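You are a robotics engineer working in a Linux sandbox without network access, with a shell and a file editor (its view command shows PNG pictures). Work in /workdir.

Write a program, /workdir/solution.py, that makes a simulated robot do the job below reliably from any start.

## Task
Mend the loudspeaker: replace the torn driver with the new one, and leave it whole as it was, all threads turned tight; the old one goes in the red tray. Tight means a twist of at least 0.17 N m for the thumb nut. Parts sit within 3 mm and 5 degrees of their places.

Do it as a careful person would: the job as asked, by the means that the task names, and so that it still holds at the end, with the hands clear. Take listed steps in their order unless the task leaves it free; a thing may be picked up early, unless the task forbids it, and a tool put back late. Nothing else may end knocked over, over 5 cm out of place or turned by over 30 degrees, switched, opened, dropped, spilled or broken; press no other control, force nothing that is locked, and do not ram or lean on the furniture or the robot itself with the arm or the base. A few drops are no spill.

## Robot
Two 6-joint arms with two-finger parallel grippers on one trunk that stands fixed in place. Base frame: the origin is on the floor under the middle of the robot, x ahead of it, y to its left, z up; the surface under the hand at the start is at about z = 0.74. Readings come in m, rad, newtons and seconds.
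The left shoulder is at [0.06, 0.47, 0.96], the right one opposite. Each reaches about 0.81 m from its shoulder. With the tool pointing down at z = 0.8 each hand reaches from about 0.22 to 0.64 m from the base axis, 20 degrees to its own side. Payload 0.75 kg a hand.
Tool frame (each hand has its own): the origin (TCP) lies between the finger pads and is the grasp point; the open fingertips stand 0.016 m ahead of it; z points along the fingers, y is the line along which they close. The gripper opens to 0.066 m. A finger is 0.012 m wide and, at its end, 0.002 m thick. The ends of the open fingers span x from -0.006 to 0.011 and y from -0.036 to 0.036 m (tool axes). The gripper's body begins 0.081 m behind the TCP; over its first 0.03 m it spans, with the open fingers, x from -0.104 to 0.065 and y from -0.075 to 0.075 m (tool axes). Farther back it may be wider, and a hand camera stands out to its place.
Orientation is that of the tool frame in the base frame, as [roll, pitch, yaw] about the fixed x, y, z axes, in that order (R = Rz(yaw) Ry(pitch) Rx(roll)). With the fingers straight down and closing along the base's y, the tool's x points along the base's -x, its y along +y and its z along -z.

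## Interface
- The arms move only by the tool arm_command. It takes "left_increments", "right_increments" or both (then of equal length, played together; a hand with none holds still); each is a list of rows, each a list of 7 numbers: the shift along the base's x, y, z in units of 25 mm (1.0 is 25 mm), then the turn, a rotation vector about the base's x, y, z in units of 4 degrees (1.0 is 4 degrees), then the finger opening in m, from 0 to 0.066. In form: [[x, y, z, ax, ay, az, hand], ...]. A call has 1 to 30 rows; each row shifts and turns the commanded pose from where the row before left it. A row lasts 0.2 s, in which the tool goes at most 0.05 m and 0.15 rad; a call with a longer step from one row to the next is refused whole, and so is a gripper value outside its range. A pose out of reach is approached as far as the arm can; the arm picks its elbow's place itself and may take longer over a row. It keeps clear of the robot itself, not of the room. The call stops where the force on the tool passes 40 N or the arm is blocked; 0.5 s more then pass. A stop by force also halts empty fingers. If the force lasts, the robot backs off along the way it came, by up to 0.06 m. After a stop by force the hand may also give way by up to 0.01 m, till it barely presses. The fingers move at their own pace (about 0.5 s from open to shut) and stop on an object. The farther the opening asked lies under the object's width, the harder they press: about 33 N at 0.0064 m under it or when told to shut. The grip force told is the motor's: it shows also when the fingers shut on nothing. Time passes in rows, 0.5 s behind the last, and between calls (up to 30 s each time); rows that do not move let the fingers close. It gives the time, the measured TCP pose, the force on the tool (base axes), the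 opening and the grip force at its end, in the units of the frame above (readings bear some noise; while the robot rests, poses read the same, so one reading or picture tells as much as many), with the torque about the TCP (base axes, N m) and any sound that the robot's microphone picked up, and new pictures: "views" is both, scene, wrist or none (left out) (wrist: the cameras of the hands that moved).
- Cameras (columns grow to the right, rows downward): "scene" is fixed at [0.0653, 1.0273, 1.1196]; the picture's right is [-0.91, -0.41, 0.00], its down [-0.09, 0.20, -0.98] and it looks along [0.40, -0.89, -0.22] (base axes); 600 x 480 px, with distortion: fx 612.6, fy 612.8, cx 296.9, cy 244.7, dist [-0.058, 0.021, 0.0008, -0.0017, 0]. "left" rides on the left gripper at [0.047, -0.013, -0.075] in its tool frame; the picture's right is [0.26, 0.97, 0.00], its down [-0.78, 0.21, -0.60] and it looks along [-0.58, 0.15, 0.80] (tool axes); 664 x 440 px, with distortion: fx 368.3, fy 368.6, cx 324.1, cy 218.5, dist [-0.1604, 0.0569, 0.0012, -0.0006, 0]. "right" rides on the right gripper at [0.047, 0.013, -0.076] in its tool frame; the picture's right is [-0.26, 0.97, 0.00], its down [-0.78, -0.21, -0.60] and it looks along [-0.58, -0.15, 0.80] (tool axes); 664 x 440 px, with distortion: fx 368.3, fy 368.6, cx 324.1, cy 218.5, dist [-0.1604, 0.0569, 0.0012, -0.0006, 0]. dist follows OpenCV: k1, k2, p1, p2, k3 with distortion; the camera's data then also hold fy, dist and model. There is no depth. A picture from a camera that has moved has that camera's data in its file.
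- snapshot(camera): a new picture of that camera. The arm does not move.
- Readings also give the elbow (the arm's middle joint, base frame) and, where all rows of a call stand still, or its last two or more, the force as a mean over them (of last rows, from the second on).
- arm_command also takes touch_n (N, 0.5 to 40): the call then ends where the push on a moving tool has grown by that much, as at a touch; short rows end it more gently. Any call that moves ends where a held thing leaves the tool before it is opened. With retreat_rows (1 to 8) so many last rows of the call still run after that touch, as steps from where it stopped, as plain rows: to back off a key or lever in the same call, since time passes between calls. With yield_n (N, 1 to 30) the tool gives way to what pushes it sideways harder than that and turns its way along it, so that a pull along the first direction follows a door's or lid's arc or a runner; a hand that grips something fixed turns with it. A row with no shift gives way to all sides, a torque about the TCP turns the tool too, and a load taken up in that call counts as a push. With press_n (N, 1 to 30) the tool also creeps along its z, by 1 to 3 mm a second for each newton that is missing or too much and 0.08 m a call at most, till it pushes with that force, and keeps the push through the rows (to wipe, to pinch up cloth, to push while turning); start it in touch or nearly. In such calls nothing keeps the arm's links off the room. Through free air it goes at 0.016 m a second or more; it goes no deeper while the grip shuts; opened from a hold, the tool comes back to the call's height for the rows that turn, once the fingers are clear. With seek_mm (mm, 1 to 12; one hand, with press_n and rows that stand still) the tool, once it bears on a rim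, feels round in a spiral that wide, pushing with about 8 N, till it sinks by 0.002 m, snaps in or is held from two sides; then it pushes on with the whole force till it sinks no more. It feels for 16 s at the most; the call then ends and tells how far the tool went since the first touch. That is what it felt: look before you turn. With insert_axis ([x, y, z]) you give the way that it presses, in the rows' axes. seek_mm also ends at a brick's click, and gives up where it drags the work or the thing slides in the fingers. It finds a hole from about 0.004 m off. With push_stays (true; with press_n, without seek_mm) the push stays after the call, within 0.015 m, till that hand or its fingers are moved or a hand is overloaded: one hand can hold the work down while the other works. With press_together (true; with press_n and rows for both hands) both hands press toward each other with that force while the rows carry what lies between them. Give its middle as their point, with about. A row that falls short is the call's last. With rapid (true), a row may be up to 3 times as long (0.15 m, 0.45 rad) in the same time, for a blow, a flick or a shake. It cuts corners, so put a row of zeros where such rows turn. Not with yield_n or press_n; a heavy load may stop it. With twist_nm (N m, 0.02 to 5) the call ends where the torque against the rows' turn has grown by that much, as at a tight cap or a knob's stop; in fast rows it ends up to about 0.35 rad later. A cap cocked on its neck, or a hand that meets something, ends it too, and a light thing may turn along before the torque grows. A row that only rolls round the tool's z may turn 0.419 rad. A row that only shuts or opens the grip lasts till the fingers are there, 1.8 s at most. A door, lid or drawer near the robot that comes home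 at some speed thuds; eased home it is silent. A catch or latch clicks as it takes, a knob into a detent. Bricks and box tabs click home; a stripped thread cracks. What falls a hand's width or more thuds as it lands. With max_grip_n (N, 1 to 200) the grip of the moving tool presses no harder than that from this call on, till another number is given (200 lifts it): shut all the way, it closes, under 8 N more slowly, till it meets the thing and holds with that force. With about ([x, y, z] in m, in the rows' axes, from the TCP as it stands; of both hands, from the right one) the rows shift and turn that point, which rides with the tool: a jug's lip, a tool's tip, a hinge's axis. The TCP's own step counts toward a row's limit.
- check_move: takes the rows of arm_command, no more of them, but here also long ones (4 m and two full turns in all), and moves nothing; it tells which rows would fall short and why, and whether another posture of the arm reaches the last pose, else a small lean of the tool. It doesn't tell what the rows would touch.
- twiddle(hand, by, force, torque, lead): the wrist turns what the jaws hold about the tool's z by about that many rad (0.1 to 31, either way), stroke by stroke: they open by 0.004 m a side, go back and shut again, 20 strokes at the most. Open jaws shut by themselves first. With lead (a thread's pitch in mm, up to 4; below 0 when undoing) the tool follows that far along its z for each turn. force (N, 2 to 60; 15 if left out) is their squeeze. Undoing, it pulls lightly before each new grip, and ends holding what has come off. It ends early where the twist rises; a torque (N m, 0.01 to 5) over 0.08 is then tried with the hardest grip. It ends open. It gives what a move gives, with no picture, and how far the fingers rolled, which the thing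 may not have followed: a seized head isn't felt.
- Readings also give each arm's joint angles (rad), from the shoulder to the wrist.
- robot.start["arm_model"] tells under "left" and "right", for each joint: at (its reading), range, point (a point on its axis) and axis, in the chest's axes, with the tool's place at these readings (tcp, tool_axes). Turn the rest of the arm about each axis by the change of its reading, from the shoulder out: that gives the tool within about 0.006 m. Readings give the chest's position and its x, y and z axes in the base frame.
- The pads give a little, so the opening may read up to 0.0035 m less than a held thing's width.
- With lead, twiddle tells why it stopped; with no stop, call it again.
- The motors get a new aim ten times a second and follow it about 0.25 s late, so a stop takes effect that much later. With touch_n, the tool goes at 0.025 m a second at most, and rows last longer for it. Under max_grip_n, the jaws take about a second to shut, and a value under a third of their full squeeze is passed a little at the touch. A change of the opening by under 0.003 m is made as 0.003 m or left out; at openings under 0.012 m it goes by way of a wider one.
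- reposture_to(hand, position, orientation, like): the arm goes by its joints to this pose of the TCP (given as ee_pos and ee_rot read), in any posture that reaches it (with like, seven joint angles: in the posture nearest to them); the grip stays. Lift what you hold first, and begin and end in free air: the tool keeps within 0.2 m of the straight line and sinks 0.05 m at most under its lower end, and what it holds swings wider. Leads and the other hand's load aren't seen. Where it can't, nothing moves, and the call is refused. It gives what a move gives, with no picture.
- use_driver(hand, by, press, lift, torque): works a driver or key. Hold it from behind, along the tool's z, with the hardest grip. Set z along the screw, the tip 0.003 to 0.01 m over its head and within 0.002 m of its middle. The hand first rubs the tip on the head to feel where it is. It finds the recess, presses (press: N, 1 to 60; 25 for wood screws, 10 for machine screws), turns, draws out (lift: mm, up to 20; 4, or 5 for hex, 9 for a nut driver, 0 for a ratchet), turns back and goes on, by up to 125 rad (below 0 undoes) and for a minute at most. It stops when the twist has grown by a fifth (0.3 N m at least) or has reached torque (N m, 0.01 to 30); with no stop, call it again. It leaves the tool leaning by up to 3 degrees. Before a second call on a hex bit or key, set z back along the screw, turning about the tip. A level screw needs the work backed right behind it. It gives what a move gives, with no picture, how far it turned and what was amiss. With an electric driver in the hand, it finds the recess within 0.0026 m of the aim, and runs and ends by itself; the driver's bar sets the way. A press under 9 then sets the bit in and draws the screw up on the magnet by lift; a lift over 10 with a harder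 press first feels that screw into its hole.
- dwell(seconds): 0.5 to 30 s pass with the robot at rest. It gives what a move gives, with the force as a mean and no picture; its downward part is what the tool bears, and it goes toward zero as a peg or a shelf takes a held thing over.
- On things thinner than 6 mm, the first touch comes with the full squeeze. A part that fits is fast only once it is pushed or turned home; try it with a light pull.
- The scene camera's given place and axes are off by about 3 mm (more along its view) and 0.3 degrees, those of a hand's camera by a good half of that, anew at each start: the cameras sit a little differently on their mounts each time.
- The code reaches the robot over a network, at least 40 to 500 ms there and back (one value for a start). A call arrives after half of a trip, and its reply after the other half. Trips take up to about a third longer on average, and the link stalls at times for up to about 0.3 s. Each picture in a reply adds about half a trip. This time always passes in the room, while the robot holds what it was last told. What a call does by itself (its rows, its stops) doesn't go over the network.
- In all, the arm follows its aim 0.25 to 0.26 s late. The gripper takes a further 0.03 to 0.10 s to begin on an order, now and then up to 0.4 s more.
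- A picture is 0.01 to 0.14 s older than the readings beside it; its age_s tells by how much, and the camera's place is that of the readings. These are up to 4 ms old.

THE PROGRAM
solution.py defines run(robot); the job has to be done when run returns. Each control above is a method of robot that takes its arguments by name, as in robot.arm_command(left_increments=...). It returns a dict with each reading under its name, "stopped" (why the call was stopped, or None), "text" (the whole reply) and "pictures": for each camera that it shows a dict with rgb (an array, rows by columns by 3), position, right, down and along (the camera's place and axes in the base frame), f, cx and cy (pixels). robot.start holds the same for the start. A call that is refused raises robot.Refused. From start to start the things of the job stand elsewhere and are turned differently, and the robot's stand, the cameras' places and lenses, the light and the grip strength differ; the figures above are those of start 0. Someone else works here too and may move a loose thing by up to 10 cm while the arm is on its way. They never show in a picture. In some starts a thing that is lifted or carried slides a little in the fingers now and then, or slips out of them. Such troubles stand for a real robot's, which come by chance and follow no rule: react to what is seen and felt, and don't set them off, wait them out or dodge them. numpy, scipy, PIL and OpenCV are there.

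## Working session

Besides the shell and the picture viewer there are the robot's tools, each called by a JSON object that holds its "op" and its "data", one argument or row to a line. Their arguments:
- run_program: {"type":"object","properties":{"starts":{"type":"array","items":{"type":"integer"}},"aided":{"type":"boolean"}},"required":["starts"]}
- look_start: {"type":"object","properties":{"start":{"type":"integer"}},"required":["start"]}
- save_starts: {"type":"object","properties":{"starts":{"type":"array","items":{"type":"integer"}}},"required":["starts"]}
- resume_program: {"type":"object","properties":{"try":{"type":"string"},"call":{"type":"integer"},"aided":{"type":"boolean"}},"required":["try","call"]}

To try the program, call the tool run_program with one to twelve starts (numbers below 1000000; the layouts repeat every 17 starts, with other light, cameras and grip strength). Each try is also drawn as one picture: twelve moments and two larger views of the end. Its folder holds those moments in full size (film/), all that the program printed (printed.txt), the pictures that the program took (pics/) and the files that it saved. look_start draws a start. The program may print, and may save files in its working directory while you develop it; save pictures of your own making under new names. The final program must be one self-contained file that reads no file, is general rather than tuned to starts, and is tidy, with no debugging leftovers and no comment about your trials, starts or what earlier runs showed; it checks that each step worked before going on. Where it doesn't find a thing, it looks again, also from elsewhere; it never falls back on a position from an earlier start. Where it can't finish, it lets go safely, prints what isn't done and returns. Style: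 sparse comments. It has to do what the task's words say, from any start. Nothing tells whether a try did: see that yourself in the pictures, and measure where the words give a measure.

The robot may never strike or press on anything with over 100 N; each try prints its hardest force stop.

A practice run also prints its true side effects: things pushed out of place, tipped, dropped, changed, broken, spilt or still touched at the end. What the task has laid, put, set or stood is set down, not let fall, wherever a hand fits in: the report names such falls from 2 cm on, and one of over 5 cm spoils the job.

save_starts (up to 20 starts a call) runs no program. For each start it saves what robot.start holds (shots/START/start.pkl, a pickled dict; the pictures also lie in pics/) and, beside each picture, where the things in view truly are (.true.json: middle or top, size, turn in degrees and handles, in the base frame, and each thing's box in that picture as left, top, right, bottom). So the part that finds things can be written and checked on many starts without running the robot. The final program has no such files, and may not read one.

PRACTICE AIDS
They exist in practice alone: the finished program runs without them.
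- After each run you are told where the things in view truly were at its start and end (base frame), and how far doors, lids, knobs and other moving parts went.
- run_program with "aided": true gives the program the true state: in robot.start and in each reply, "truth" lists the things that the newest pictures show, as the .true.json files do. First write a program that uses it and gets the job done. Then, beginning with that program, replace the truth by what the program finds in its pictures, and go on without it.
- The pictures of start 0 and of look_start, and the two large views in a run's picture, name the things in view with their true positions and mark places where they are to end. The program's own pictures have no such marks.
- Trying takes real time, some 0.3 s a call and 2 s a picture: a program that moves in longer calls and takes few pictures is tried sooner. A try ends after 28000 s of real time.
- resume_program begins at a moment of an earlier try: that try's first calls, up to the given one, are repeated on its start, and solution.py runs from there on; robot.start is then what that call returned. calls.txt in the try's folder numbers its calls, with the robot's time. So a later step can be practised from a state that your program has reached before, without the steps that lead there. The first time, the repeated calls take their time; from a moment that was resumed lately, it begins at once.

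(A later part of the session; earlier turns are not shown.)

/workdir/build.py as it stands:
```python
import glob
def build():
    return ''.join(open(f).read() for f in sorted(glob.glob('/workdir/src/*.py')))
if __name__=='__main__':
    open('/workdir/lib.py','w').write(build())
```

```bash
cd /workdir && cut -c1-190 runs/052_start56/log.txt | grep -v "^      miss\|seek\|corr" | awk '/#8[3-9]/,0' | head -100
```

```text
  look #83 r 2.3s cab 0.72/53 jump [ 0.11 -0.03  0.05 |  -0.27   0.43   0.60] nd:0.72/515
  #84 t223 repo r n1 d[0 0 0] r0  -> [ 276.2 -401.1 1019.2] F[ 0.7  0.2 -0.9] T[0.04, -0.06, 0.02] w66.0 g0
  #85 t225 arm_ l n5 d[ 27.3 -24.4 -80. ] r1  -> [294.5 376.1 942.5] F[-1.4  0.   1. ] T[0.03, 0.07, 0.04] w65.8 g0
  look #86 l 2.1s cab 0.00/0 jump [-0.00 -0.00 -0.00 |   0.00  -0.00   0.00] 
  #87 t230 repo l n1 d[0 0 0] r0  -> [294.  376.2 942. ] F[-0.2  0.2  0.5] T[0.01, 0.02, -0.01] w65.8 g0
  #88 t233 arm_ l n8 d[178.7 -81.3  -7.6] r6  -> [470.1 294.7 929.5] F[-3.7  0.6 -0.6] T[-0.1, -0.07, -0.01] w65.8 g0
  look #89 l 3.0s cab 0.00/0 jump [-0.00 -0.00  0.00 |  -0.00   0.00   0.00] rt:0.56/199
--- grasp left nut left cost 20 lean 90 rel -0 heading 20 gap 10.2 slack 153 load 0.74 1.9s
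--- grasp left nut left cost 20 lean 90 rel -0 heading 20 gap 10.2 slack 153 load 0.74 2.0s
  #90 t244 arm_ l n8 d[ 9.   4.1 85.2] r43  -> [ 481.4  298.2 1002.5] F[-0.2 -0.9 -1.1] T[-0.08, -0.09, -0.02] w40.7 g0
  look #91 l 2.2s cab 0.00/0 jump [ 0.00  0.00  0.00 |  -0.00   0.00   0.00] 
  #92 t247 arm_ l n8 d[   0.8   -1.9 -217.2] r2  -> [482.1 295.7 802.5] F[ 0.2 -0.6  1.5] T[0.03, 0.07, -0.01] w40.7 g0
  look #93 l 3.4s cab 0.00/0 jump [ 0.00  0.00 -0.00 |   0.00   0.00   0.00] ln:0.54/181 rt:0.51/150
  #94 t250 arm_ l n1 d[ 0.   1.5 -1.8] r1  -> [481.3 296.2 799.8] F[-0.2 -0.5  0.8] T[0.02, 0.06, -0.03] w40.7 g0
    sink from [  1.1   1.  -33. ]
  #95 t251 arm_ l n5 d[  8.4  -1.7 -21. ] r1  -> [486.8 296.6 775.2] F[-3.   2.   1.1] T[-0.02, -0.07, 0.02] w36.7 g0
  #96 t253 arm_ l n1 d[-4.1 -1.5 -4.8] r1  -> [484.2 296.5 771.2] F[-2.8  1.2  0.5] T[-0.04, -0.06, 0.0] w36.7 g0
  #97 t254 arm_ l n1 d[-1.3  0.5 -3.4] r0  -> [483.4 296.4 768.4] F[-1.9 -0.3  0.6] T[-0.03, -0.03, 0.01] w36.7 g0
  #98 t255 arm_ l n1 d[-0.8  0.3 -2. ] r0  -> [482.3 296.8 767.3] F[-2.3  0.6  1.8] T[-0.03, -0.1, 0.05] w36.7 g0
    sink True [ 0.8  0.1 -0.5]
  #99 t257 arm_ l n3 d[ 2.1 -0.2  5.9] r1  -> [482.2 296.8 767.1] F[-0.2  0.3  0. ] T[0.02, 0.02, 0.02] w23.8 g33
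  #100 t261 arm_ l n14 d[ -6.    1.3 244.6] r2  -> [ 481.   294.3 1002.8] F[-0.1 -0.8 -2.1] T[-0.06, -0.12, -0.02] w23.8 g33
  look #101 l 2.8s cab 0.00/0 jump [-0.00 -0.00 -0.00 |  -0.00   0.00   0.00] ln:0.59/230 
      held left nut [ 1.20 88.50 -0.25 |   8.94   0.22  15.08] in cab [-19.63 88.66 18.30 |  37.45 340.15 137.96]
  #102 t269 arm_ l n30 d[ -82.7 -176.8   15.5] r63  -> [ 399.3  119.7 1021. ] F[ 2.3 -4.1 -0.9] T[0.0, 0.05, 0.08] w23.8 g33
  #103 t273 arm_ l n15 d[-39.1 -84.5 -22.5] r37  -> [358.4  34.4 999. ] F[ 0.6 -3.3 -1.8] T[-0.01, -0.06, 0.06] w23.8 g33
  look #104 l 3.5s cab 0.00/0 jump [-0.00  0.00  0.00 |   0.00  -0.00   0.00] ln:0.61/227 
      held left nut [ 1.46 88.86 -0.64 |   8.62   0.31  15.79] in cab [ 4.73 20.15 -30.49 | -55.03  65.91 138.01]
  #105 t276 arm_ l n6 d[   4.1    2.2 -127.8] r2  -> [362.   39.  881.1] F[ 0.3 -1.8  1.1] T[0.02, 0.12, -0.01] w23.8 g33
    sink from [  0.2  -2.7 -17.6]
  #106 t278 arm_ l n3 d[-0.2 -6.4 -8.8] r1  -> [361.1  37.3 868.4] F[-1.   1.9  0.8] T[0.01, 0.08, -0.04] w23.8 g33
  #107 t279 arm_ l n1 d[ 1.8 -0.3 -4. ] r1  -> [361.3  34.9 865.1] F[-0.9  2.4  2.4] T[0.02, 0.08, -0.01] w23.8 g33
  #108 t280 arm_ l n1 d[ 1.6  3.4 -4.2] r1  -> [362.1  34.2 864.8] F[-3.5  3.8  7.6] T[-0.07, -0.17, 0.04] w23.8 g33
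    sink False [ 0.4  2.3 -1.2]
  #109 t282 arm_ l n3 d[-4.1 -2.9  5.4] r1  -> [362.4  34.1 865.1] F[ 0.4 -1.5 -0.5] T[0.04, 0.06, -0.01] w36.8 g0
  #110 t284 arm_ l n7 d[-0.3 -1.9 64.7] r1  -> [360.9  33.8 919.8] F[ 0.5 -0.1 -2.3] T[0.0, -0.11, 0.04] w36.8 g0
  #111 t285 repo l n1 d[0 0 0] r0  -> [360.9  33.3 920. ] F[ 0.1  0.4 -1.3] T[-0.01, -0.08, 0.04] w36.8 g0
  #112 t292 arm_ l n30 d[-4.6  2.9 30.7] r51  -> [356.5  31.6 962. ] F[-1.6  4.8  0.1] T[-0.08, -0.04, -0.09] w65.8 g0
  #113 t297 arm_ l n19 d[ -3.3   0.9 -29.3] r53  -> [353.5  30.6 937.4] F[ 0.4 -0.8  1. ] T[0.08, 0.0, -0.01] w65.8 g0
  look #114 l 2.4s cab 0.67/313 jump [ 0.08 -0.06 -0.04 |   0.18  -0.05   0.53] rn:0.80/74 ls:0.45/18 rs:0.52/16 gg:0.79/1018 td:0.80/451 rt:0.62/158
  #115 t305 arm_ l n3 d[ 5.  -4.6 -2.5] r1  -> [356.8  27.  930.9] F[-2.   2.4  0. ] T[0.02, -0.03, 0.01] w65.8 g0
  look #116 l 2.1s cab 0.65/308 jump [ 0.08  0.03  0.05 |  -0.10   0.33  -0.30] rn:0.81/72 ls:0.42/18 rs:0.57/18 gg:0.78/1064 td:0.79/460 rt:0.61/146
RECOVER left nut astray [-0.38 -0.13  0.00 | 361.64  20.27 848.82] tilt 0
     TRUTH thumb nut [0.362, 0.02, 0.857] -127.0 0
     TRUTH thumb nut [0.41, -0.113, 0.888] -93.0 0
     TRUTH loudspeaker cabinet [0.414, -0.046, 0.816] -93.0 0
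--- grasp left nut left cost 52 lean 0 rel -0 heading -60 gap 2.5 slack 51 load 0.87 3.1s
--- grasp left nut right cost 81 lean 6 rel -0 heading 105 gap 2.0 slack 33 load 0.91 2.1s
  #117 t319 arm_ l n3 d[ 8.2 -8.4 -2.5] r3  -> [366.   19.  927.8] F[-3.3  6.  -0.1] T[-0.06, -0.07, 0.02] w40.8 g0
  look #118 l 2.8s cab 0.66/261 jump [-0.03 -0.02 -0.18 |  -0.06   0.41   0.51] ln:0.72/136 rn:0.77/82 rs:0.58/17 gg:0.78/847 td:0.77/407 rt:0.59/89
  #119 t321 arm_ l n1 d[-5.  -1.3 -0. ] r1  -> [362.5  17.1 927. ] F[-1.6  1.5 -0.3] T[-0.05, -0.07, 0.0] w40.8 g0
  #120 t322 arm_ l n1 d[ 1.6  2.4 12.3] r1  -> [361.7  18.6 928. ] F[ 0.2 -0.1 -1.4] T[-0.1, -0.04, 0.0] w40.8 g0
  #121 t324 arm_ l n1 d[2.5 0.7 0. ] r0  -> [363.6  20.1 928.6] F[ 2.7 -3.6  0.4] T[0.04, 0.1, 0.02] w40.8 g0
    sink from [  0.5  -0.8 -58.6]
  #122 t326 arm_ l n7 d[  1.   -1.2 -65.8] r1  -> [366.9  18.4 879. ] F[-0.2 -1.   1.4] T[0.05, 0.03, -0.04] w36.8 g0
  #123 t327 arm_ l n1 d[-7.5  0.6 -8.1] r2  -> [360.8  20.7 868.9] F[-1.6  0.8  0.6] T[-0.05, -0.06, -0.01] w36.8 g0
    sink True [ 3.6 -1.8  0.8]
  #124 t328 arm_ l n1 d[ 3.9 -1.5 -0. ] r1  -> [360.8  20.1 866.9] F[-2.7  2.8  0.8] T[0.09, 0.03, -0.04] w36.8 g0
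  #125 t330 arm_ l n1 d[ 4.5 -2.4 14.4] r2  -> [364.7  17.9 867. ] F[ 3.2 -4.7 -1.1] T[0.08, 0.04, 0.01] w36.8 g0
  #126 t331 arm_ l n1 d[-1.9  2.7  2.7] r1  -> [364.1  19.4 869.3] F[ 3.8 -4.9 -1. ] T[-0.05, -0.05, 0.0] w36.8 g0
  #127 t333 arm_ l n3 d[-1.5 -3.1 -9.5] r1  -> [363.2  18.5 869.7] F[-0.7  1.1  0.1] T[0.06, 0.08, -0.02] w23.6 g32
  #128 t335 arm_ l n5 d[ 0.7  1.  70.9] r1  -> [363.7  17.6 926.2] F[ 0.7 -0.3 -1.5] T[-0.07, -0.06, -0.01] w23.6 g33
  look #129 l 2.4s cab 0.68/304 jump [ 0.01 -0.05  0.04 |  -0.55   0.53  -0.09] ln:0.74/178 rn:0.82/11 ls:0.42/8 gg:0.80/402 td:0.69/145 rt:0.59/96 
      held left nut [ 0.09 -0.68  0.08 |   2.27   0.14  19.17] in cab [-0.05  0.11 -56.23 | -55.15  60.71  56.68]
  #130 t338 arm_ l n4 d[ 3.7  6.4 -1.2] r12  -> [367.2  21.8 929. ] F[ 3.3 -6.1 -0.1] T[0.03, 0.02, -0.01] w23.6 g33
  look #131 l 3.2s cab 0.73/341 jump [-0.12  0.09  0.02 |   0.37  -0.11   0.17] ln:0.72/183 gg:0.81/407 td:0.80/113 rt:0.59/162 
      held left nut [-0.09 -0.23  0.08 |   2.40   0.21  19.06] in cab [ 0.33  0.05 -44.73 | -52.83  65.07  59.43]
    sink from [  1.    1.9 -59.4]
  #132 t341 arm_ l n7 d[  2.    0.4 -70.6] r2  -> [371.1  22.8 876.3] F[ 0.4 -1.2  1.7] T[0.1, 0.05, 0.03] w23.6 g33
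  #133 t342 arm_ l n1 d[-6.5  0.1 -8. ] r2  -> [369.3  24.1 869.4] F[-0.1  0.5  6. ] T[-0.07, -0.07, 0.0] w23.6 g33
    sink True [-0.8 -0.7  0.1]
  #134 t344 arm_ l n3 d[ 5.4 -3.2  9. ] r2  -> [369.1  24.  870.2] F[-1.2  1.9 -0.2] T[0.07, 0.09, 0.01] w36.6 g0
  #135 t347 arm_ l n7 d[-0.6  0.6 71.6] r1  -> [369.4  22.5 927.5] F[ 0.7 -0.1 -2.6] T[-0.09, -0.07, -0.01] w36.6 g0
  look #136 l 2.4s cab 0.70/323 jump [ 0.11  0.14  0.11 |  -0.33   0.49  -1.19] ln:0.67/132 ls:0.20/12 gg:0.78/721 td:0.74/285 rt:0.60/163
     TRUTH thumb nut [0.366, 0.025, 0.857] -116.0 0
     TRUTH thumb nut [0.41, -0.113, 0.888] -93.0 0
     TRUTH loudspeaker cabinet [0.414, -0.046, 0.816] -93.0 0
=== CHECKPOINT 0 at call 136, wall 306 {'arm_command': 190, 'snapshot': 50, 'reposture_to': 25}
PRINT DONE
```

```bash
cd /workdir; cp -r src src_052; python3 build.py; wc -l src/*.py lib.py; ls; ls runs | tail -30
```

```text
    84 src/a_geom.py
   245 src/b_shapes.py
   403 src/c_vision.py
   426 src/d_arm.py
   229 src/e_bench.py
   644 src/f_job.py
  2031 lib.py
  4062 total
__pycache__
build.py
ctx.sh
dev.py
e1.py
ed.py
geo0.py
harness.py
kin0.py
lags.sh
last.sh
lg.sh
lib.py
mont.py
pics
rep.py
replay.py
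rr.py
runs
sb.sh
seq.py
shots
sm.sh
solution.py
sp.sh
src
src_034
src_038
src_040
src_041
src_043
src_044
src_048
src_052
start0
stops.sh
t1.py
t10.py
t11.py
t12.py
t13.py
t14.py
t15.py
t16.py
t17.py
t18.py
t19.py
t2.py
t20.py
t21.py
t22.py
t3.py
t30.py
t31.py
t32.py
t33.py
t34.py
t35.py
t36.py
t37.py
t38.py
t4.py
t40.py
t41.py
t42.py
t43.py
t44.py
t45.py
t46.py
t47.py
t48.py
t5.py
t50.py
t51.py
t52.py
t53.py
t54.py
t55.py
t56.py
t57.py
t6.py
t7.py
t8.py
t9.py
tab.py
v
viz.py
043_start30
043_start35
043_start39
043_start40
043_start41
043_start42
043_start43
043_start44
043_start45
043_start46
044_start47
044_start48
044_start49
044_start50
044_start51
044_start52
044_start53
044_start54
044_start55
044_start56
044_start57
044_start58
045_start48
046_start48
047_start49
048_start56
049_start56
050_start30
051_start30
052_start56
```

```bash
cd /workdir; cat src/a_geom.py src/b_shapes.py
```

```text
from contextlib import suppress
from copy import copy
from itertools import chain

import cv2
import numpy as np
from scipy.spatial import ConvexHull
from scipy.spatial.transform import Rotation

MM = 0.001
DEG = np.pi / 180
X, Y, Z = np.eye(3)


# ---------------------------------------------------------------- rigid poses

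def turn(vector):
    return cv2.Rodrigues(np.asarray(vector, float))[0]


def turn_of(matrix):
    return Rotation.from_matrix(matrix[:3, :3]).as_rotvec()


def pose(place=(0, 0, 0), axes=None):
    result = np.eye(4)
    result[:3, 3] = place
    if axes is not None:
        result[:3, :3] = axes
    return result


def inv(p):
    return pose(-p[:3, :3].T @ p[:3, 3], p[:3, :3].T)


def nudge(six):
    return pose(six[3:], turn(six[:3]))


def six_of(p):
    return np.r_[turn_of(p), p[:3, 3]]


def apply(p, points):
    return points @ p[:3, :3].T + p[:3, 3]


def shifted(p, by):
    return pose(p[:3, 3] + by, p[:3, :3])


def yaw_of(p):
    return np.arctan2(p[1, 0] - p[0, 1], p[0, 0] + p[1, 1])


def tilt_of(p):
    return np.arccos(np.clip(p[2, 2], -1, 1))


def level(place, yaw=0.0):
    return pose(place, turn(Z * yaw))


def wrap(angle, period=2 * np.pi):
    return (angle + period / 2) % period - period / 2


def unit(v):
    return v / np.maximum(np.linalg.norm(v, axis=-1, keepdims=True), 1e-12)


def cross_matrix(v):
    return np.array([[0, -v[2], v[1]], [v[2], 0, -v[0]], [-v[1], v[0], 0]])


def adjoint(p):
    axes = p[:3, :3]
    return np.block([[axes, np.zeros((3, 3))], [cross_matrix(p[:3, 3]) @ axes, axes]])


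def spread(tilt, yaw, side, height):
    """Covariance of a pose in its own frame, from degrees and millimetres."""
    return np.diag(np.r_[np.array([tilt, tilt, yaw]) * DEG, np.array([side, side, height]) * MM] ** 2)


# ---------------------------------------------------------------- the parts' shapes (given in mm)

def scatter(count):
    return (np.arange(count) * 0.6180339887 + 0.31) % 1


class Shape:
    """Upright boxes and cylinders that hide things, and the edges that show in a picture."""

    STEP = 0.4

    def __init__(self, size):
        self.size = size * MM
        self.solids, self.walls, self.curves = [], [], []

    def curve(self, points, tangents, weight):
        self.curves.append(np.c_[points * MM, tangents, scatter(len(points)), np.full(len(points), weight)])

    def line(self, a, b, weight=1.0):
        a, b = np.array(a, float), np.array(b, float)
        length = np.linalg.norm(b - a)
        at = np.arange(0.5, length - 0.5, self.STEP)[:, None]
        self.curve(a + at * (b - a) / length, np.tile((b - a) / length, (len(at), 1)), weight)

    def circle(self, x, y, z, radius, weight=1.0):
        a = np.linspace(0, 2 * np.pi, int(2 * np.pi * radius / self.STEP), endpoint=False)
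        c, s = np.cos(a), np.sin(a)
        self.curve(np.c_[x + radius * c, y + radius * s, z + 0 * a], np.c_[-s, c, 0 * a], weight)

    def rectangle(self, x0, x1, y0, y1, z, weight=1.0):
        corners = [(x0, y0, z), (x1, y0, z), (x1, y1, z), (x0, y1, z)]
        for i in range(4):
            self.line(corners[i - 1], corners[i], weight)

    def box(self, x0, x1, y0, y1, z0, z1, hole=None, weight=1.0):
        self.solids.append((np.array([x0, x1, y0, y1]) * MM, z0 * MM, z1 * MM, hole and np.array(hole) * MM))
        if weight:
            self.rectangle(x0, x1, y0, y1, z0, weight)
            self.rectangle(x0, x1, y0, y1, z1, weight)
            for x, y in (x0, y0), (x1, y0), (x1, y1), (x0, y1):
                self.line((x, y, z0), (x, y, z1), weight)
            if hole:
                self.circle(*hole[:2], z0, hole[2], weight)
                self.circle(*hole[:2], z1, hole[2], weight)

    def tube(self, x, y, inner, outer, z0, z1, weight=1.0, ends=(True, True)):
        hole = np.array([x, y, inner]) * MM if inner else None
        self.solids.append((np.array([x, y, outer]) * MM, z0 * MM, z1 * MM, hole))
        if weight:
            self.walls.append((x * MM, y * MM, outer * MM, np.arange(z0 + 0.5, z1 - 0.5, self.STEP) * MM, weight))
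            for z, shown in zip((z0, z1), ends):
                for radius in inner, outer:
                    if radius and shown:
                        self.circle(x, y, z, radius, weight)

    def merge(self):
        """Drops the edges that lie where two solids join."""
        edges = np.vstack(self.curves)
        x, y, z = edges[:, :3].T
        gap = 0.05 * MM
        for base, z0, z1, hole in self.solids:
            inside = (z > z0 - gap) & (z < z1 + gap)
            if len(base) == 3:
                inside &= np.hypot(x - base[0], y - base[1]) < base[2] - gap
            else:
                inside &= (x > base[0] + gap) & (x < base[1] - gap) & (y > base[2] + gap) & (y < base[3] - gap)
            if hole is not None:
                inside &= np.hypot(x - hole[0], y - hole[1]) > hole[2] + gap
            edges[inside, 7] = 0
        self.curves = [edges[edges[:, 7] > 0]]

    def edges(self, eye):
        """Rows of point, tangent, rank and weight, with the outlines of the cylinders as seen from eye."""
        if len(self.curves) > 1:
            self.curves = [np.vstack(self.curves)]
        rows = list(self.curves)
        for x, y, radius, heights, weight in self.walls:
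            away = np.hypot(eye[0] - x, eye[1] - y)
            if away > 1.2 * radius:
                for side in -1, 1:
                    a = np.arctan2(eye[1] - y, eye[0] - x) + side * np.arccos(radius / away)
                    row = np.tile([x + radius * np.cos(a), y + radius * np.sin(a), 0, 0, 0, 1, 0, weight],
                                  (len(heights), 1))
                    row[:, 2], row[:, 6] = heights, scatter(len(heights))
                    rows.append(row)
        return np.vstack(rows)

    def hides(self, eye, points):
        ray = points - eye
        ray[np.abs(ray) < 1e-9] = 1e-9
        length = np.linalg.norm(ray, axis=1)
        flat = ray[:, 0] ** 2 + ray[:, 1] ** 2

        def slab(axis, low, high):
            a, b = (low - eye[axis]) / ray[:, axis], (high - eye[axis]) / ray[:, axis]
            return np.minimum(a, b), np.maximum(a, b)

        def disc(x, y, radius):
            middle = ((x - eye[0]) * ray[:, 0] + (y - eye[1]) * ray[:, 1]) / flat
            half = np.sqrt(np.maximum(middle ** 2 - ((x - eye[0]) ** 2 + (y - eye[1]) ** 2 - radius ** 2) / flat, 0))
            return middle - half, middle + half

        def both(a, b):
            return np.maximum(a[0], b[0]), np.minimum(a[1], b[1])

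        hidden = np.zeros(len(points), bool)
        for base, z0, z1, hole in self.solids:
            span = disc(*base) if len(base) == 3 else both(slab(0, *base[:2]), slab(1, *base[2:]))
            span = both(both(span, slab(2, z0, z1)), (0, 1))
            through = span[1] - span[0]
            if hole is not None:
                free = both(span, disc(*hole))
                through -= np.maximum(free[1] - free[0], 0)
            hidden |= through * length > 0.1 * MM
        return hidden

    def gap(self, points):
        """About how far the nearest of the points is from the solids."""
        x, y, z = points[np.linalg.norm(points[:, :2], axis=1) < self.size + 0.02].T
        least = 0.02
        for base, z0, z1, hole in self.solids:
            if len(base) == 3:
                away = np.hypot(x - base[0], y - base[1]) - base[2]
            else:
                away = np.max([base[0] - x, x - base[1], base[2] - y, y - base[3]], axis=0)
            if hole is not None:
                away = np.maximum(away, hole[2] - np.hypot(x - hole[0], y - hole[1]))
            least = np.max([away, z0 - z, z - z1], axis=0).min(initial=least)
        return least


STUD_Y, STUD_TOP = 67, 43.5
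CABINET_HEIGHT, CABINET_HALF = 110, 85 * MM
DRIVER_FOOT = 48


def cabinet_shape():
    """Origin in the middle of the baffle, the studs along y, the label toward -x."""
    s = Shape(130)
    s.box(-85, 85, -85, 85, -CABINET_HEIGHT, 0, hole=(0, 0, 47), weight=0)
    s.rectangle(-85, 85, -85, 85, 0)
    s.rectangle(-85, 85, -85, 85, -8.5, 0.3)
    s.rectangle(-85, 85, -85, 85, -CABINET_HEIGHT, 0.3)
    s.rectangle(-78.8, -67.5, -25.5, 25.5, 0.4)
    for a in -1, 1:
        s.tube(0, a * STUD_Y, 0, 3, 0, 42.5, ends=(True, False))
        s.circle(0, a * STUD_Y, 43.8, 2)
        for b in -1, 1:
            s.circle(77 * a, 77 * b, 0.3, 1.8)
            s.line((85 * a, 85 * b, 0), (85 * a, 85 * b, -CABINET_HEIGHT), 0.5)
    return s


def driver_shape():
    """Origin in the middle of the flange's underside, the ears along y."""
    s = Shape(80)
    s.tube(0, 0, 38, 56, 0.5, 4)
    s.box(-11, 11, 50, 77.3, 0.5, 4, hole=(0, STUD_Y, 4))
    s.box(-11, 11, -77.3, -50, 0.5, 4, hole=(0, -STUD_Y, 4))
    s.merge()
    s.circle(0, 0, 4.2, 45)
    s.tube(0, 0, 0, 10.1, -16, 12, ends=(False, True))
    s.tube(0, 0, 0, 6, 12, 17, weight=0)
    s.circle(0, 0, 20.5, 3)
    return s


def guard_shape():
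    """Origin in the middle of the ring's underside, the ears along y."""
    s = Shape(80)
    s.tube(0, 0, 50, 56, 0.5, 5)
    s.box(-11, 11, 53, 77.3, 0.5, 5, hole=(0, STUD_Y, 4))
    s.box(-11, 11, -77.3, -53, 0.5, 5, hole=(0, -STUD_Y, 4))
    s.merge()
    for x, half in (-28, 41), (0, 50), (28, 41):
        s.box(x - 1.5, x + 1.5, -half, half, 1, 4.5)
    s.box(-6, 6, -15, 15, 4, 17.6, weight=0)
    s.rectangle(-6, 6, -15, 15, 17.6)
    return s


def sleeve_shape():
    s = Shape(25)
    s.tube(0, 0, 3.5, 7.55, 0, 22)
    return s


def nut_shape():
    s = Shape(20)
    s.tube(0, 0, 3.3, 12.4, 13.5, 14, ends=(False, True))
    s.tube(0, 0, 3.3, 12.8, 4.7, 13.5, ends=(True, False))
    s.tube(0, 0, 3.3, 7, 0, 4.7, ends=(True, False))
    s.circle(0, 0, 4.7, 7.1, 2.0)
    s.circle(0, 0, 0, 3.3)
    return s


TRAY_SIZE, TRAY_FLOOR = np.array([200, 170]) * MM, 5 * MM


def tray_shape():
    s = Shape(130)
    for x0, x1, y0, y1 in (-100, 100, -85, -78), (-100, 100, 78, 85), (-100, -93, -85, 85), (93, 100, -85, 85):
        s.box(x0, x1, y0, y1, 0, 28, weight=0)
    s.rectangle(-100, 100, -85, 85, 28)
    s.rectangle(-100, 100, -85, 85, 0)
    s.rectangle(-93, 93, -78, 78, 28, 0.3)
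    s.rectangle(-93, 93, -78, 78, 5, 0.5)
    return s


FINGERTIP = 16 * MM
FINGER_HULLS = [
    [(8.3, 0, 16), (8.3, 1.7, 16), (-1, 0, 16), (20.7, 29.5, -46), (20.7, 0, -46), (-30, 7.8, -62), (0, 30, -62)],
    [(26.5, 3.5, -46), (26.5, 23, -46), (27.5, 3.5, -54), (27.5, 23, -54), (15, 3.5, -64), (15, 23, -64)],
]


def fingers_shape(opening):
    """The fingers' outlines, in the tool's frame."""
    s = Shape(60)
    half = opening / MM / 2
    for side in -1, 1:
        s.line((8.5, side * (half + 2.1), 15), (15.9, side * (half + 18.7), -22))
        s.line((7.8, side * half, 16), (-0.5, side * half, 16), 3.0)
        s.line((-1.7, side * (half + 0.2), 14), (-19.5, side * (half + 5), -34))
    return s


def finger_corners(opening):
    return [(np.array(hull) * MM + Y * opening / 2) * [1, side, 1] for hull in FINGER_HULLS for side in (1, -1)]


def finger_points(opening):
    """For each convex piece of the fingers, points that fill it."""
    return [np.unique(np.linspace(corners[:, None], corners[None], 14).reshape(-1, 3).round(5), axis=0)
            for corners in finger_corners(opening)]


def hand_points(opening):
    body = np.mgrid[-104:66:6.5, -75:76:6, -111:-80:30].reshape(3, -1).T
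    camera = np.mgrid[30:66:5, -35:36:5, -68:-67].reshape(3, -1).T
    return np.vstack(finger_points(opening) + [body * MM, camera * MM])
```

```bash
cd /workdir; cat src/c_vision.py
```

```text
# ---------------------------------------------------------------- pictures and fitting shapes to them

CELL = 5 * MM
MAP = np.mgrid[0.15:0.9:CELL, -0.85:0.85:CELL, 0:1].transpose(1, 2, 3, 0)[:, :, 0]


class Picture:
    """A camera's picture, with its lens and the edges in it."""

    def __init__(self, data):
        self.rgb = np.ascontiguousarray(data["rgb"])
        self.height, self.width = self.rgb.shape[:2]
        self.focal = np.array([data["f"], data.get("fy", data["f"])])
        self.centre = np.array([data["cx"], data["cy"]])
        self.dist = np.array(data.get("dist", np.zeros(5)), float)
        axes = Rotation.from_matrix(np.c_[data["right"], data["down"], data["along"]]).as_matrix()
        self.told = pose(data["position"], axes)
        self.soft = cv2.GaussianBlur(self.rgb.astype(np.float32), (0, 0), 0.6) + 25
        self.covered = np.zeros((self.height, self.width), np.uint8)
        self.maps, self.mount, self.fingers, self.camera = {}, None, [], self.told

    def project(self, points):
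        x, y = (points[:, :2] / np.maximum(points[:, 2:], 1e-3)).T.clip(-1.6, 1.6)
        k1, k2, p1, p2, k3 = self.dist
        r2 = x * x + y * y
        radial = 1 + r2 * (k1 + r2 * (k2 + r2 * k3))
        bent = np.c_[x * radial + 2 * p1 * x * y + p2 * (r2 + 2 * x * x),
                     y * radial + p1 * (r2 + 2 * y * y) + 2 * p2 * x * y]
        return bent * self.focal + self.centre

    def slopes(self, points):
        """How the pixels move with the points: an array of n by 2 by 3."""
        pixels = self.project(points)
        return np.stack([self.project(points + 1e-5 * axis) - pixels for axis in np.eye(3)], 2) / 1e-5

    def rays(self, pixels):
        pixels = np.array(pixels, float).reshape(-1, 2)
        points = np.c_[(pixels - self.centre) / self.focal, np.ones(len(pixels))]
        for _ in range(12):
            points[:, :2] += (pixels - self.project(points)) / self.focal
        return points

    def cover(self, mount, opening):
        """Marks where the fingers stand in the picture."""
        self.mount = mount
        for points in finger_points(opening):
            seen = apply(inv(mount), points)
            seen = seen[np.abs(seen[:, :2]).max(1) < 1.55 * seen[:, 2]]
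            if len(seen) > 2:
                cv2.fillConvexPoly(self.covered, cv2.convexHull(self.project(seen).astype(np.int32)), 1)
        self.covered = cv2.dilate(self.covered, np.ones((7, 7), np.uint8))
        self.fingers = [ConvexHull(apply(inv(mount), piece)).equations for piece in finger_corners(opening + 2 * MM)]

    def shows(self, points, margin=4):
        u, v = self.project(points).T
        inside = (u > margin) & (u < self.width - 1 - margin) & (v > margin) & (v < self.height - 1 - margin)
        inside &= points[:, 2] > 0.03
        clear = self.covered[(v * inside).astype(int), (u * inside).astype(int)] == 0
        if self.fingers:
            between = inside & ~clear & (apply(self.mount, points)[:, 2] < FINGERTIP)
            for planes in self.fingers:
                rate = points[between] @ planes[:, :3].T + 1e-12
                at = -planes[:, 3] / rate
                between[between] = np.where(rate < 0, at, 0).max(1) > np.where(rate > 0, at, 1).min(1)
            clear |= between
        return inside & clear

    def sample(self, image, pixels):
        grid = pixels.astype(np.float32).reshape(len(pixels), -1, 2)
        found = cv2.remap(image, grid[..., 0], grid[..., 1], cv2.INTER_LINEAR, borderMode=cv2.BORDER_REPLICATE)
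        return found.reshape(pixels.shape[:-1] + image.shape[2:])

    def unrolled(self, image, height):
        """An image of this picture's size as a map of the level plane at that height, and where that is seen."""
        points = apply(inv(self.camera), MAP.reshape(-1, 3) + Z * height)
        return (self.sample(image, self.project(points).reshape(*MAP.shape[:2], 2)),
                self.shows(points).reshape(MAP.shape[:2]))

    def edge_map(self, blur):
        """For eight directions, how near each pixel is to an edge across that direction."""
        if blur not in self.maps:
            smooth = cv2.GaussianBlur(np.log(self.soft), (0, 0), 1.0)
            gx, gy = (cv2.Sobel(smooth, cv2.CV_32F, i, 1 - i, scale=1 / 8) for i in (1, 0))
            xx, yy, xy = (gx * gx).mean(2), (gy * gy).mean(2), (gx * gy).mean(2)
            angle = np.arctan2(2 * xy, xx - yy) / 2
            size = np.sqrt(np.hypot(xx - yy, 2 * xy))
            size = np.maximum(size - 1.5 * np.median(size), 0)
            size = size / (size + 0.04) * (self.covered == 0)
            layers = []
            for k in range(8):
                layer = (size * np.exp(-(wrap(angle - k * np.pi / 8, np.pi) / 0.3) ** 2)).astype(np.float32)
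                layer = cv2.dilate(layer, np.ones((2 * int(blur / 2) + 1,) * 2, np.uint8))
                layers.append(cv2.GaussianBlur(layer, (0, 0), blur / 2))
            self.maps[blur] = np.array(layers)
        return self.maps[blur]

    def crossings(self, pixels, normals, reach):
        """Offsets along the normals at which edges cross, and their strengths from 0 to 1."""
        at = np.arange(-reach - 1.0, reach + 1.01, 0.5)
        across = normals[:, ::-1] * [1, -1]
        line = pixels[:, None] + at[None, :, None] * normals[:, None]
        profile = sum(self.sample(self.soft, line + k * across[:, None]) for k in (-1.2, 0, 1.2)) / 3
        slope = np.sqrt(((profile[:, 2:] - profile[:, :-2]) ** 2).mean(2))
        before, here, after = slope[:, :-2], slope[:, 1:-1], slope[:, 2:]
        peak = (here > before) & (here >= after)
        offsets = at[2:-2] + 0.25 * (before - after) / np.minimum(before - 2 * here + after, -1e-9) * peak
        clear = np.maximum(here / profile[:, 2:-2].mean(2) - 0.012, 0) * peak
        return offsets, clear / (clear + 0.04)


class Outline:
    """The visible edge points of a shape in a picture, and the picture's edges near them."""

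    def __init__(self, picture, shape, in_camera, others, spacing=3.0):
        self.picture = picture
        eye = inv(in_camera)[:3, 3]
        rows = shape.edges(eye)
        points = apply(in_camera, rows[:, :3])
        pixels = picture.project(points)
        ahead = picture.project(points + rows[:, 3:6] @ in_camera[:3, :3].T * shape.STEP * MM)
        keep = rows[:, 6] * spacing < np.linalg.norm(ahead - pixels, axis=1)
        keep[keep] = picture.shows(points[keep])
        for other, where in [(shape, in_camera)] + others:
            local = inv(where)
            keep[keep] = ~other.hides(local[:3, 3], apply(local, points[keep]))
        self.points, self.weights, self.pixels = rows[keep, :3], rows[keep, 7], pixels[keep]
        self.normals = unit(ahead - pixels)[keep, ::-1] * [1, -1]
        self.layers = np.round(np.arctan2(*self.normals.T[::-1]) * 8 / np.pi).astype(int) % 8
        self.offsets = self.strengths = None

    def slopes(self, in_camera):
        """How the pixels move with a nudge of the shape in its own frame."""
        moves = self.picture.slopes(apply(in_camera, self.points)) @ in_camera[:3, :3]
        return np.concatenate([np.cross(self.points[:, None], moves), moves], 2)

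    def search(self, reach):
        self.offsets, self.strengths = self.picture.crossings(self.pixels, self.normals, reach)

    def misses(self, in_camera, width):
        """For each point the way to its best edge, and how well that edge agrees, from 0 to 1."""
        moved = ((self.picture.project(apply(in_camera, self.points)) - self.pixels) * self.normals).sum(1)
        miss = self.offsets - moved[:, None]
        agree = self.strengths * np.exp(-0.5 * (miss / width) ** 2)
        best = np.arange(len(miss)), agree.argmax(1)
        return miss[best], agree[best]


def sweep(picture, shape, middle, reach, yaws, things, count):
    """Slides a shape about the level plane through a pose; gives the poses at which its edges fit best."""
    back = inv(picture.camera)
    others = [(other, back @ where) for other, where in things]
    step = 3.5 * np.linalg.norm(apply(back, middle[:3, 3])) / picture.focal[0]
    offsets = np.mgrid[-6:7, -6:7, 0:1].reshape(3, -1).T * step
    cells = int(round(reach / (13 * step)))
    layers = picture.edge_map(4)
    layers = layers - 0.7 * layers.mean(0)
    found = []
    for cell in np.mgrid[-cells:cells + 1, -cells:cells + 1, 0:1].reshape(3, -1).T * 13 * step:
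        place = apply(back, middle[:3, 3] + cell)
        if place[2] < 0.05 or np.abs(place[:2]).max() > 1.1 * place[2] + shape.size:
            continue
        for yaw in yaws:
            where = pose(middle[:3, 3] + cell, turn(Z * yaw) @ middle[:3, :3])
            outline = Outline(picture, shape, back @ where, others, 6.0)
            if len(outline.points) > 7:
                points = apply(back @ where, outline.points) + (offsets @ back[:3, :3].T)[:, None]
                u, v = (picture.project(points.reshape(-1, 3)) + 0.5).astype(int).T.reshape(2, len(offsets), -1)
                inside = (u >= 0) & (u < picture.width) & (v >= 0) & (v < picture.height)
                scores = (layers[outline.layers, v * inside, u * inside] * inside) @ outline.weights
                scores /= outline.weights.sum() + 0.3 * shape.size / step + 4
                found.append((scores.max(), shifted(where, offsets[scores.argmax()])))
    best = []
    for _, where in sorted(found, key=lambda f: -f[0]):
        if len(best) < count and all(np.linalg.norm((where - b)[:3, 3]) > 0.3 * shape.size for b in best):
            best.append(where)
    return best


def brass_patches(picture, but):
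    """An image of ones and zeros for each patch of brass in a picture, save those about the given places."""
    hues = np.log(cv2.GaussianBlur(picture.soft, (0, 0), 1.0)) @ np.array([[0, -1], [1, 2], [-1, -1]])
    brass = ((hues - np.median(hues, axis=(0, 1)) > 0.2).all(2) & (picture.covered == 0)).astype(np.uint8)
    for place in but:
        seen = apply(inv(picture.camera), place)
        if seen[2] > 0.03:
            u, v = picture.project(seen[None])[0]
            cv2.circle(brass, (int(u), int(v)), int(17 * MM * picture.focal[0] / seen[2]), 0, -1)
    count, labels = cv2.connectedComponents(cv2.dilate(brass, np.ones((9, 9), np.uint8)))
    sizes = np.bincount(labels[brass > 0], minlength=count)
    return [np.float32(brass * (labels == label)) for label in np.argsort(-sizes)[:12] if sizes[label] > 60]


def lay_over(picture, patch, shape, middle, yaws, things):
    """Lays a shape over a patch, in the level plane through a pose; gives the poses at which it covers it best."""
    eye, centre = picture.camera[:3, 3], np.argwhere(patch).mean(0)[::-1]
    pivot = apply(middle, Z * shape.edges(Z)[:, 2].mean())

    def on_plane(pixels):
        rays = picture.rays(pixels) @ picture.camera[:3, :3].T
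        return eye + rays * (pivot[2] - eye[2]) / np.minimum(rays[:, 2:], -0.1)

    def behind(solid, where, share):
        return solid.hides(apply(inv(where), eye), apply(inv(where), eye + (points - eye) * share)).reshape(41, 41)

    far = np.linalg.norm(on_plane(centre) - eye)
    pixels = centre + np.mgrid[-20:21, -20:21].transpose(1, 2, 0) * 0.06 * shape.size / far * picture.focal[0]
    points = on_plane(pixels)
    hidden = picture.sample(picture.covered, pixels) + sum(behind(*t, 1 - 0.4 * shape.size / far) for t in things)
    inside = picture.sample(patch, pixels)
    signs = np.float32(inside - 0.5 * (1 - inside) * (hidden == 0))
    found = []
    for yaw in yaws:
        where = level(on_plane(centre)[0], yaw) @ shifted(middle, -pivot)
        scores = cv2.filter2D(signs, -1, np.float32(behind(shape, where, 2)))[12:-12, 12:-12]
        place = points.reshape(41, 41, 3)[12:-12, 12:-12].reshape(-1, 3)[scores.argmax()]
        found.append((scores.max(), level(place, yaw) @ shifted(middle, -pivot)))
    found.sort(key=lambda f: -f[0])
    return [where for score, where in found[:10] if score >= min(0.8 * found[0][0], found[0][0])]


def redness(pictures, height):
    """A map with 1 where the pictures show red, -1 where they show something else, 0 where it is dark or unseen."""
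    total = np.zeros(MAP.shape[:2])
    for picture in pictures:
        colours, shown = picture.unrolled(np.log(picture.soft), height)
        total += shown * np.where(colours @ [1, -2, 1] > 0.3, 1, -1 * (colours.max(2) > np.log(120)))
    return total.clip(-1, 1).astype(np.float32)


def match_rectangle(signs, size):
    """For each yaw and cell of a map of signs, how well a rectangle of that size fits there."""
    yaws = np.arange(0, 180, 6) * DEG
    grid = np.mgrid[-34:35, -34:35, 0:1].transpose(1, 2, 3, 0)[:, :, 0] * CELL
    scores = []
    for yaw in yaws:
        beyond = (np.abs(grid @ turn(Z * yaw))[..., :2] - np.array(size) / 2).max(2)
        stencil = np.where(beyond < 0, 1.0, -1.0 * (beyond < 0.025)) / (beyond < 0).sum()
        scores.append(cv2.filter2D(signs, -1, stencil, borderType=cv2.BORDER_CONSTANT))
    return yaws, np.array(scores)


def free_room(pictures, height, row):
    """A map of the distance to anything but bare table. Most of the cells that row marks are table."""
    bare = np.zeros(MAP.shape[:2], np.uint8)
    for picture in pictures:
        smooth = cv2.GaussianBlur(np.log(picture.soft), (0, 0), 1.8)
        slope = np.hypot(*(cv2.Sobel(smooth, cv2.CV_32F, i, 1 - i, scale=1 / 8) for i in (1, 0))).max(2)
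        values, shown = picture.unrolled(np.dstack([smooth, cv2.dilate(slope, np.ones((3, 3), np.uint8))]), height)
        plain = shown & (values[..., 3] < 0.035)
        if (plain & row).sum() > 50:
            off = values[..., :3] - np.median(values[plain & row, :3], axis=0)
            bare |= plain & (np.abs(off.mean(2)) < 0.22) & (np.ptp(off, axis=2) < 0.14)
    return cv2.distanceTransform(cv2.medianBlur(bare, 3), cv2.DIST_L2, 5) * CELL


class Fit:
    """Poses of cameras and things, fitted together to the edges in pictures and to what was known before."""

    EDGE_SIGMA = 1.5

    def __init__(self):
        self.poses, self.shapes, self.links, self.views = {}, {}, [], []
        self.covariance = None
        self.support = {}

    def add(self, name, where, covariance=None, shape=None, on=None):
        self.poses[name] = where if on is None else self.poses[on] @ where
        if shape is not None:
            self.shapes[name] = shape
        if covariance is not None:
            self.link(on, name, where, covariance)

    def link(self, on, name, where, covariance):
        self.links.append((on, name, inv(where), np.linalg.inv(covariance)))

    def view(self, picture, camera, names):
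        self.views.append((picture, camera, list(names)))

    def between(self, a, b):
        return inv(self.poses[a]) @ self.poses[b]

    def columns(self, name):
        at = 6 * list(self.poses).index(name)
        return slice(at, at + 6)

    def relative_slopes(self, a, b):
        slopes = np.zeros((6, 6 * len(self.poses)))
        slopes[:, self.columns(b)] = np.eye(6)
        if a is not None:
            slopes[:, self.columns(a)] = -adjoint(self.between(b, a))
        return slopes

    def doubt(self, a, b):
        slopes = self.relative_slopes(a, b)
        return slopes @ self.covariance @ slopes.T

    def outlines(self, spacing=3.0):
        found = []
        for picture, camera, names in self.views:
            placed = {name: (shape, self.between(camera, name)) for name, shape in self.shapes.items()}
            for name in names:
                outline = Outline(picture, *placed[name], [v for k, v in placed.items() if k != name], spacing)
                if len(outline.points) > 2:
                    found.append((camera, name, outline))
        return found

    def priors(self):
        size = 6 * len(self.poses)
        matrix, vector, cost = np.eye(size) * 1e-3, np.zeros(size), 0.0
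        for on, name, back, information in self.links:
            miss = six_of(back @ (self.poses[name] if on is None else self.between(on, name)))
            slopes = self.relative_slopes(on, name)
            matrix += slopes.T @ information @ slopes
            vector -= slopes.T @ information @ miss
            cost += miss @ information @ miss
        return matrix, vector, cost

    def step(self, change):
        self.poses = {name: p @ nudge(change[self.columns(name)]) for name, p in self.poses.items()}

    def refine(self, widths=(3.0, 1.5, 1.0)):
        """Returns the total agreement of the edges, less the strain on the links."""
        outlines = []
        for width in widths:
            outlines = self.outlines()
            for _, _, outline in outlines:
                outline.search(np.ceil(2.5 * width + 1))
            for _ in range(4):
                matrix, vector, _ = self.priors()
                for camera, name, outline in outlines:
                    in_camera = self.between(camera, name)
                    miss, agree = outline.misses(in_camera, width)
                    weights = agree * outline.weights / (self.EDGE_SIGMA * max(width, 1)) ** 2
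                    own = np.einsum("ni,nij->nj", outline.normals, outline.slopes(in_camera))
                    slopes = self.relative_slopes(camera, name)
                    matrix += slopes.T @ (own.T * weights) @ own @ slopes
                    vector += slopes.T @ (own.T @ (weights * miss))
                self.covariance = np.linalg.inv(matrix)
                self.step(self.covariance @ vector)
        self.support = {name: np.zeros(2) for name in self.shapes}
        for camera, name, outline in outlines:
            agree = outline.misses(self.between(camera, name), widths[-1])[1]
            self.support[name] += [agree @ outline.weights, outline.weights.sum()]
        return sum(s[0] for s in self.support.values()) - self.priors()[2]

    def share(self, name):
        found, sought = self.support[name]
        return found / max(sought, 1e-9)

    def guesses(self, count, rng):
        """Tries many poses that the links allow against blurred edge maps; returns the most promising."""
        matrix, vector, _ = self.priors()
        root = np.linalg.cholesky(np.linalg.inv(matrix))
        self.step(np.linalg.solve(matrix, vector))
        outlines = self.outlines(spacing=8.0)
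        if not outlines:
            return [np.zeros(len(root))]
        moves = [o.slopes(self.between(c, n)) @ self.relative_slopes(c, n) @ root for c, n, o in outlines]
        stacked = np.concatenate(moves).reshape(-1, len(root))
        power, ways = np.linalg.eigh(stacked.T @ stacked / len(stacked) * 2)
        ways, reach = ways[:, power > 0.3], np.sqrt(power[power > 0.3])
        if not len(reach) or reach.max() < 2.5:
            return [np.zeros(len(root))]
        moves = [(m @ ways).astype(np.float32) for m in moves]

        def scores(tries, blur):
            total = -0.25 * (tries ** 2).sum(1)
            for (_, _, outline), move in zip(outlines, moves):
                picture = outline.picture
                at = (outline.pixels[:, :, None] + 0.5).astype(np.float32) + move @ tries.T.astype(np.float32)
                u = at[:, 0].clip(0, picture.width - 1).astype(int)
                v = at[:, 1].clip(0, picture.height - 1).astype(int)
                total += outline.weights @ picture.edge_map(blur)[outline.layers[:, None], v, u]
            return total

        def distinct(tries, values, most, apart):
            chosen = []
            for t in tries[np.argsort(-values)[:400]]:
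                if len(chosen) < most and all(np.linalg.norm((t - c) * reach) > apart for c in chosen):
                    chosen.append(t)
            return np.array(chosen)

        tries = np.vstack([np.zeros(len(reach)), rng.normal(size=(2500, len(reach))) * 1.2])
        seeds = distinct(tries, scores(tries, 8), 10, 7)
        for blur, stride in (8, 4), (8, 2.5), (4, 2), (4, 1.3), (2, 1), (2, 0.6):
            tries = seeds[:, None] + rng.normal(size=(len(seeds), 90, len(reach))) * np.minimum(stride / reach, 0.6)
            tries[:, 0] = seeds
            values = scores(tries.reshape(-1, len(reach)), blur).reshape(len(seeds), -1)
            seeds = tries[np.arange(len(seeds)), values.argmax(1)]
        return [root @ ways @ t for t in distinct(seeds, values.max(1), count, 2.5)]

    def solve(self, count=3):
        results = []
        changes = self.guesses(count, np.random.default_rng(0))
        start = self.poses
        for change in changes:
            self.poses = start
            self.step(change)
            results.append((self.refine(), self.poses, self.covariance, self.support))
        score, self.poses, self.covariance, self.support = max(results, key=lambda r: r[0])
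        return score
```

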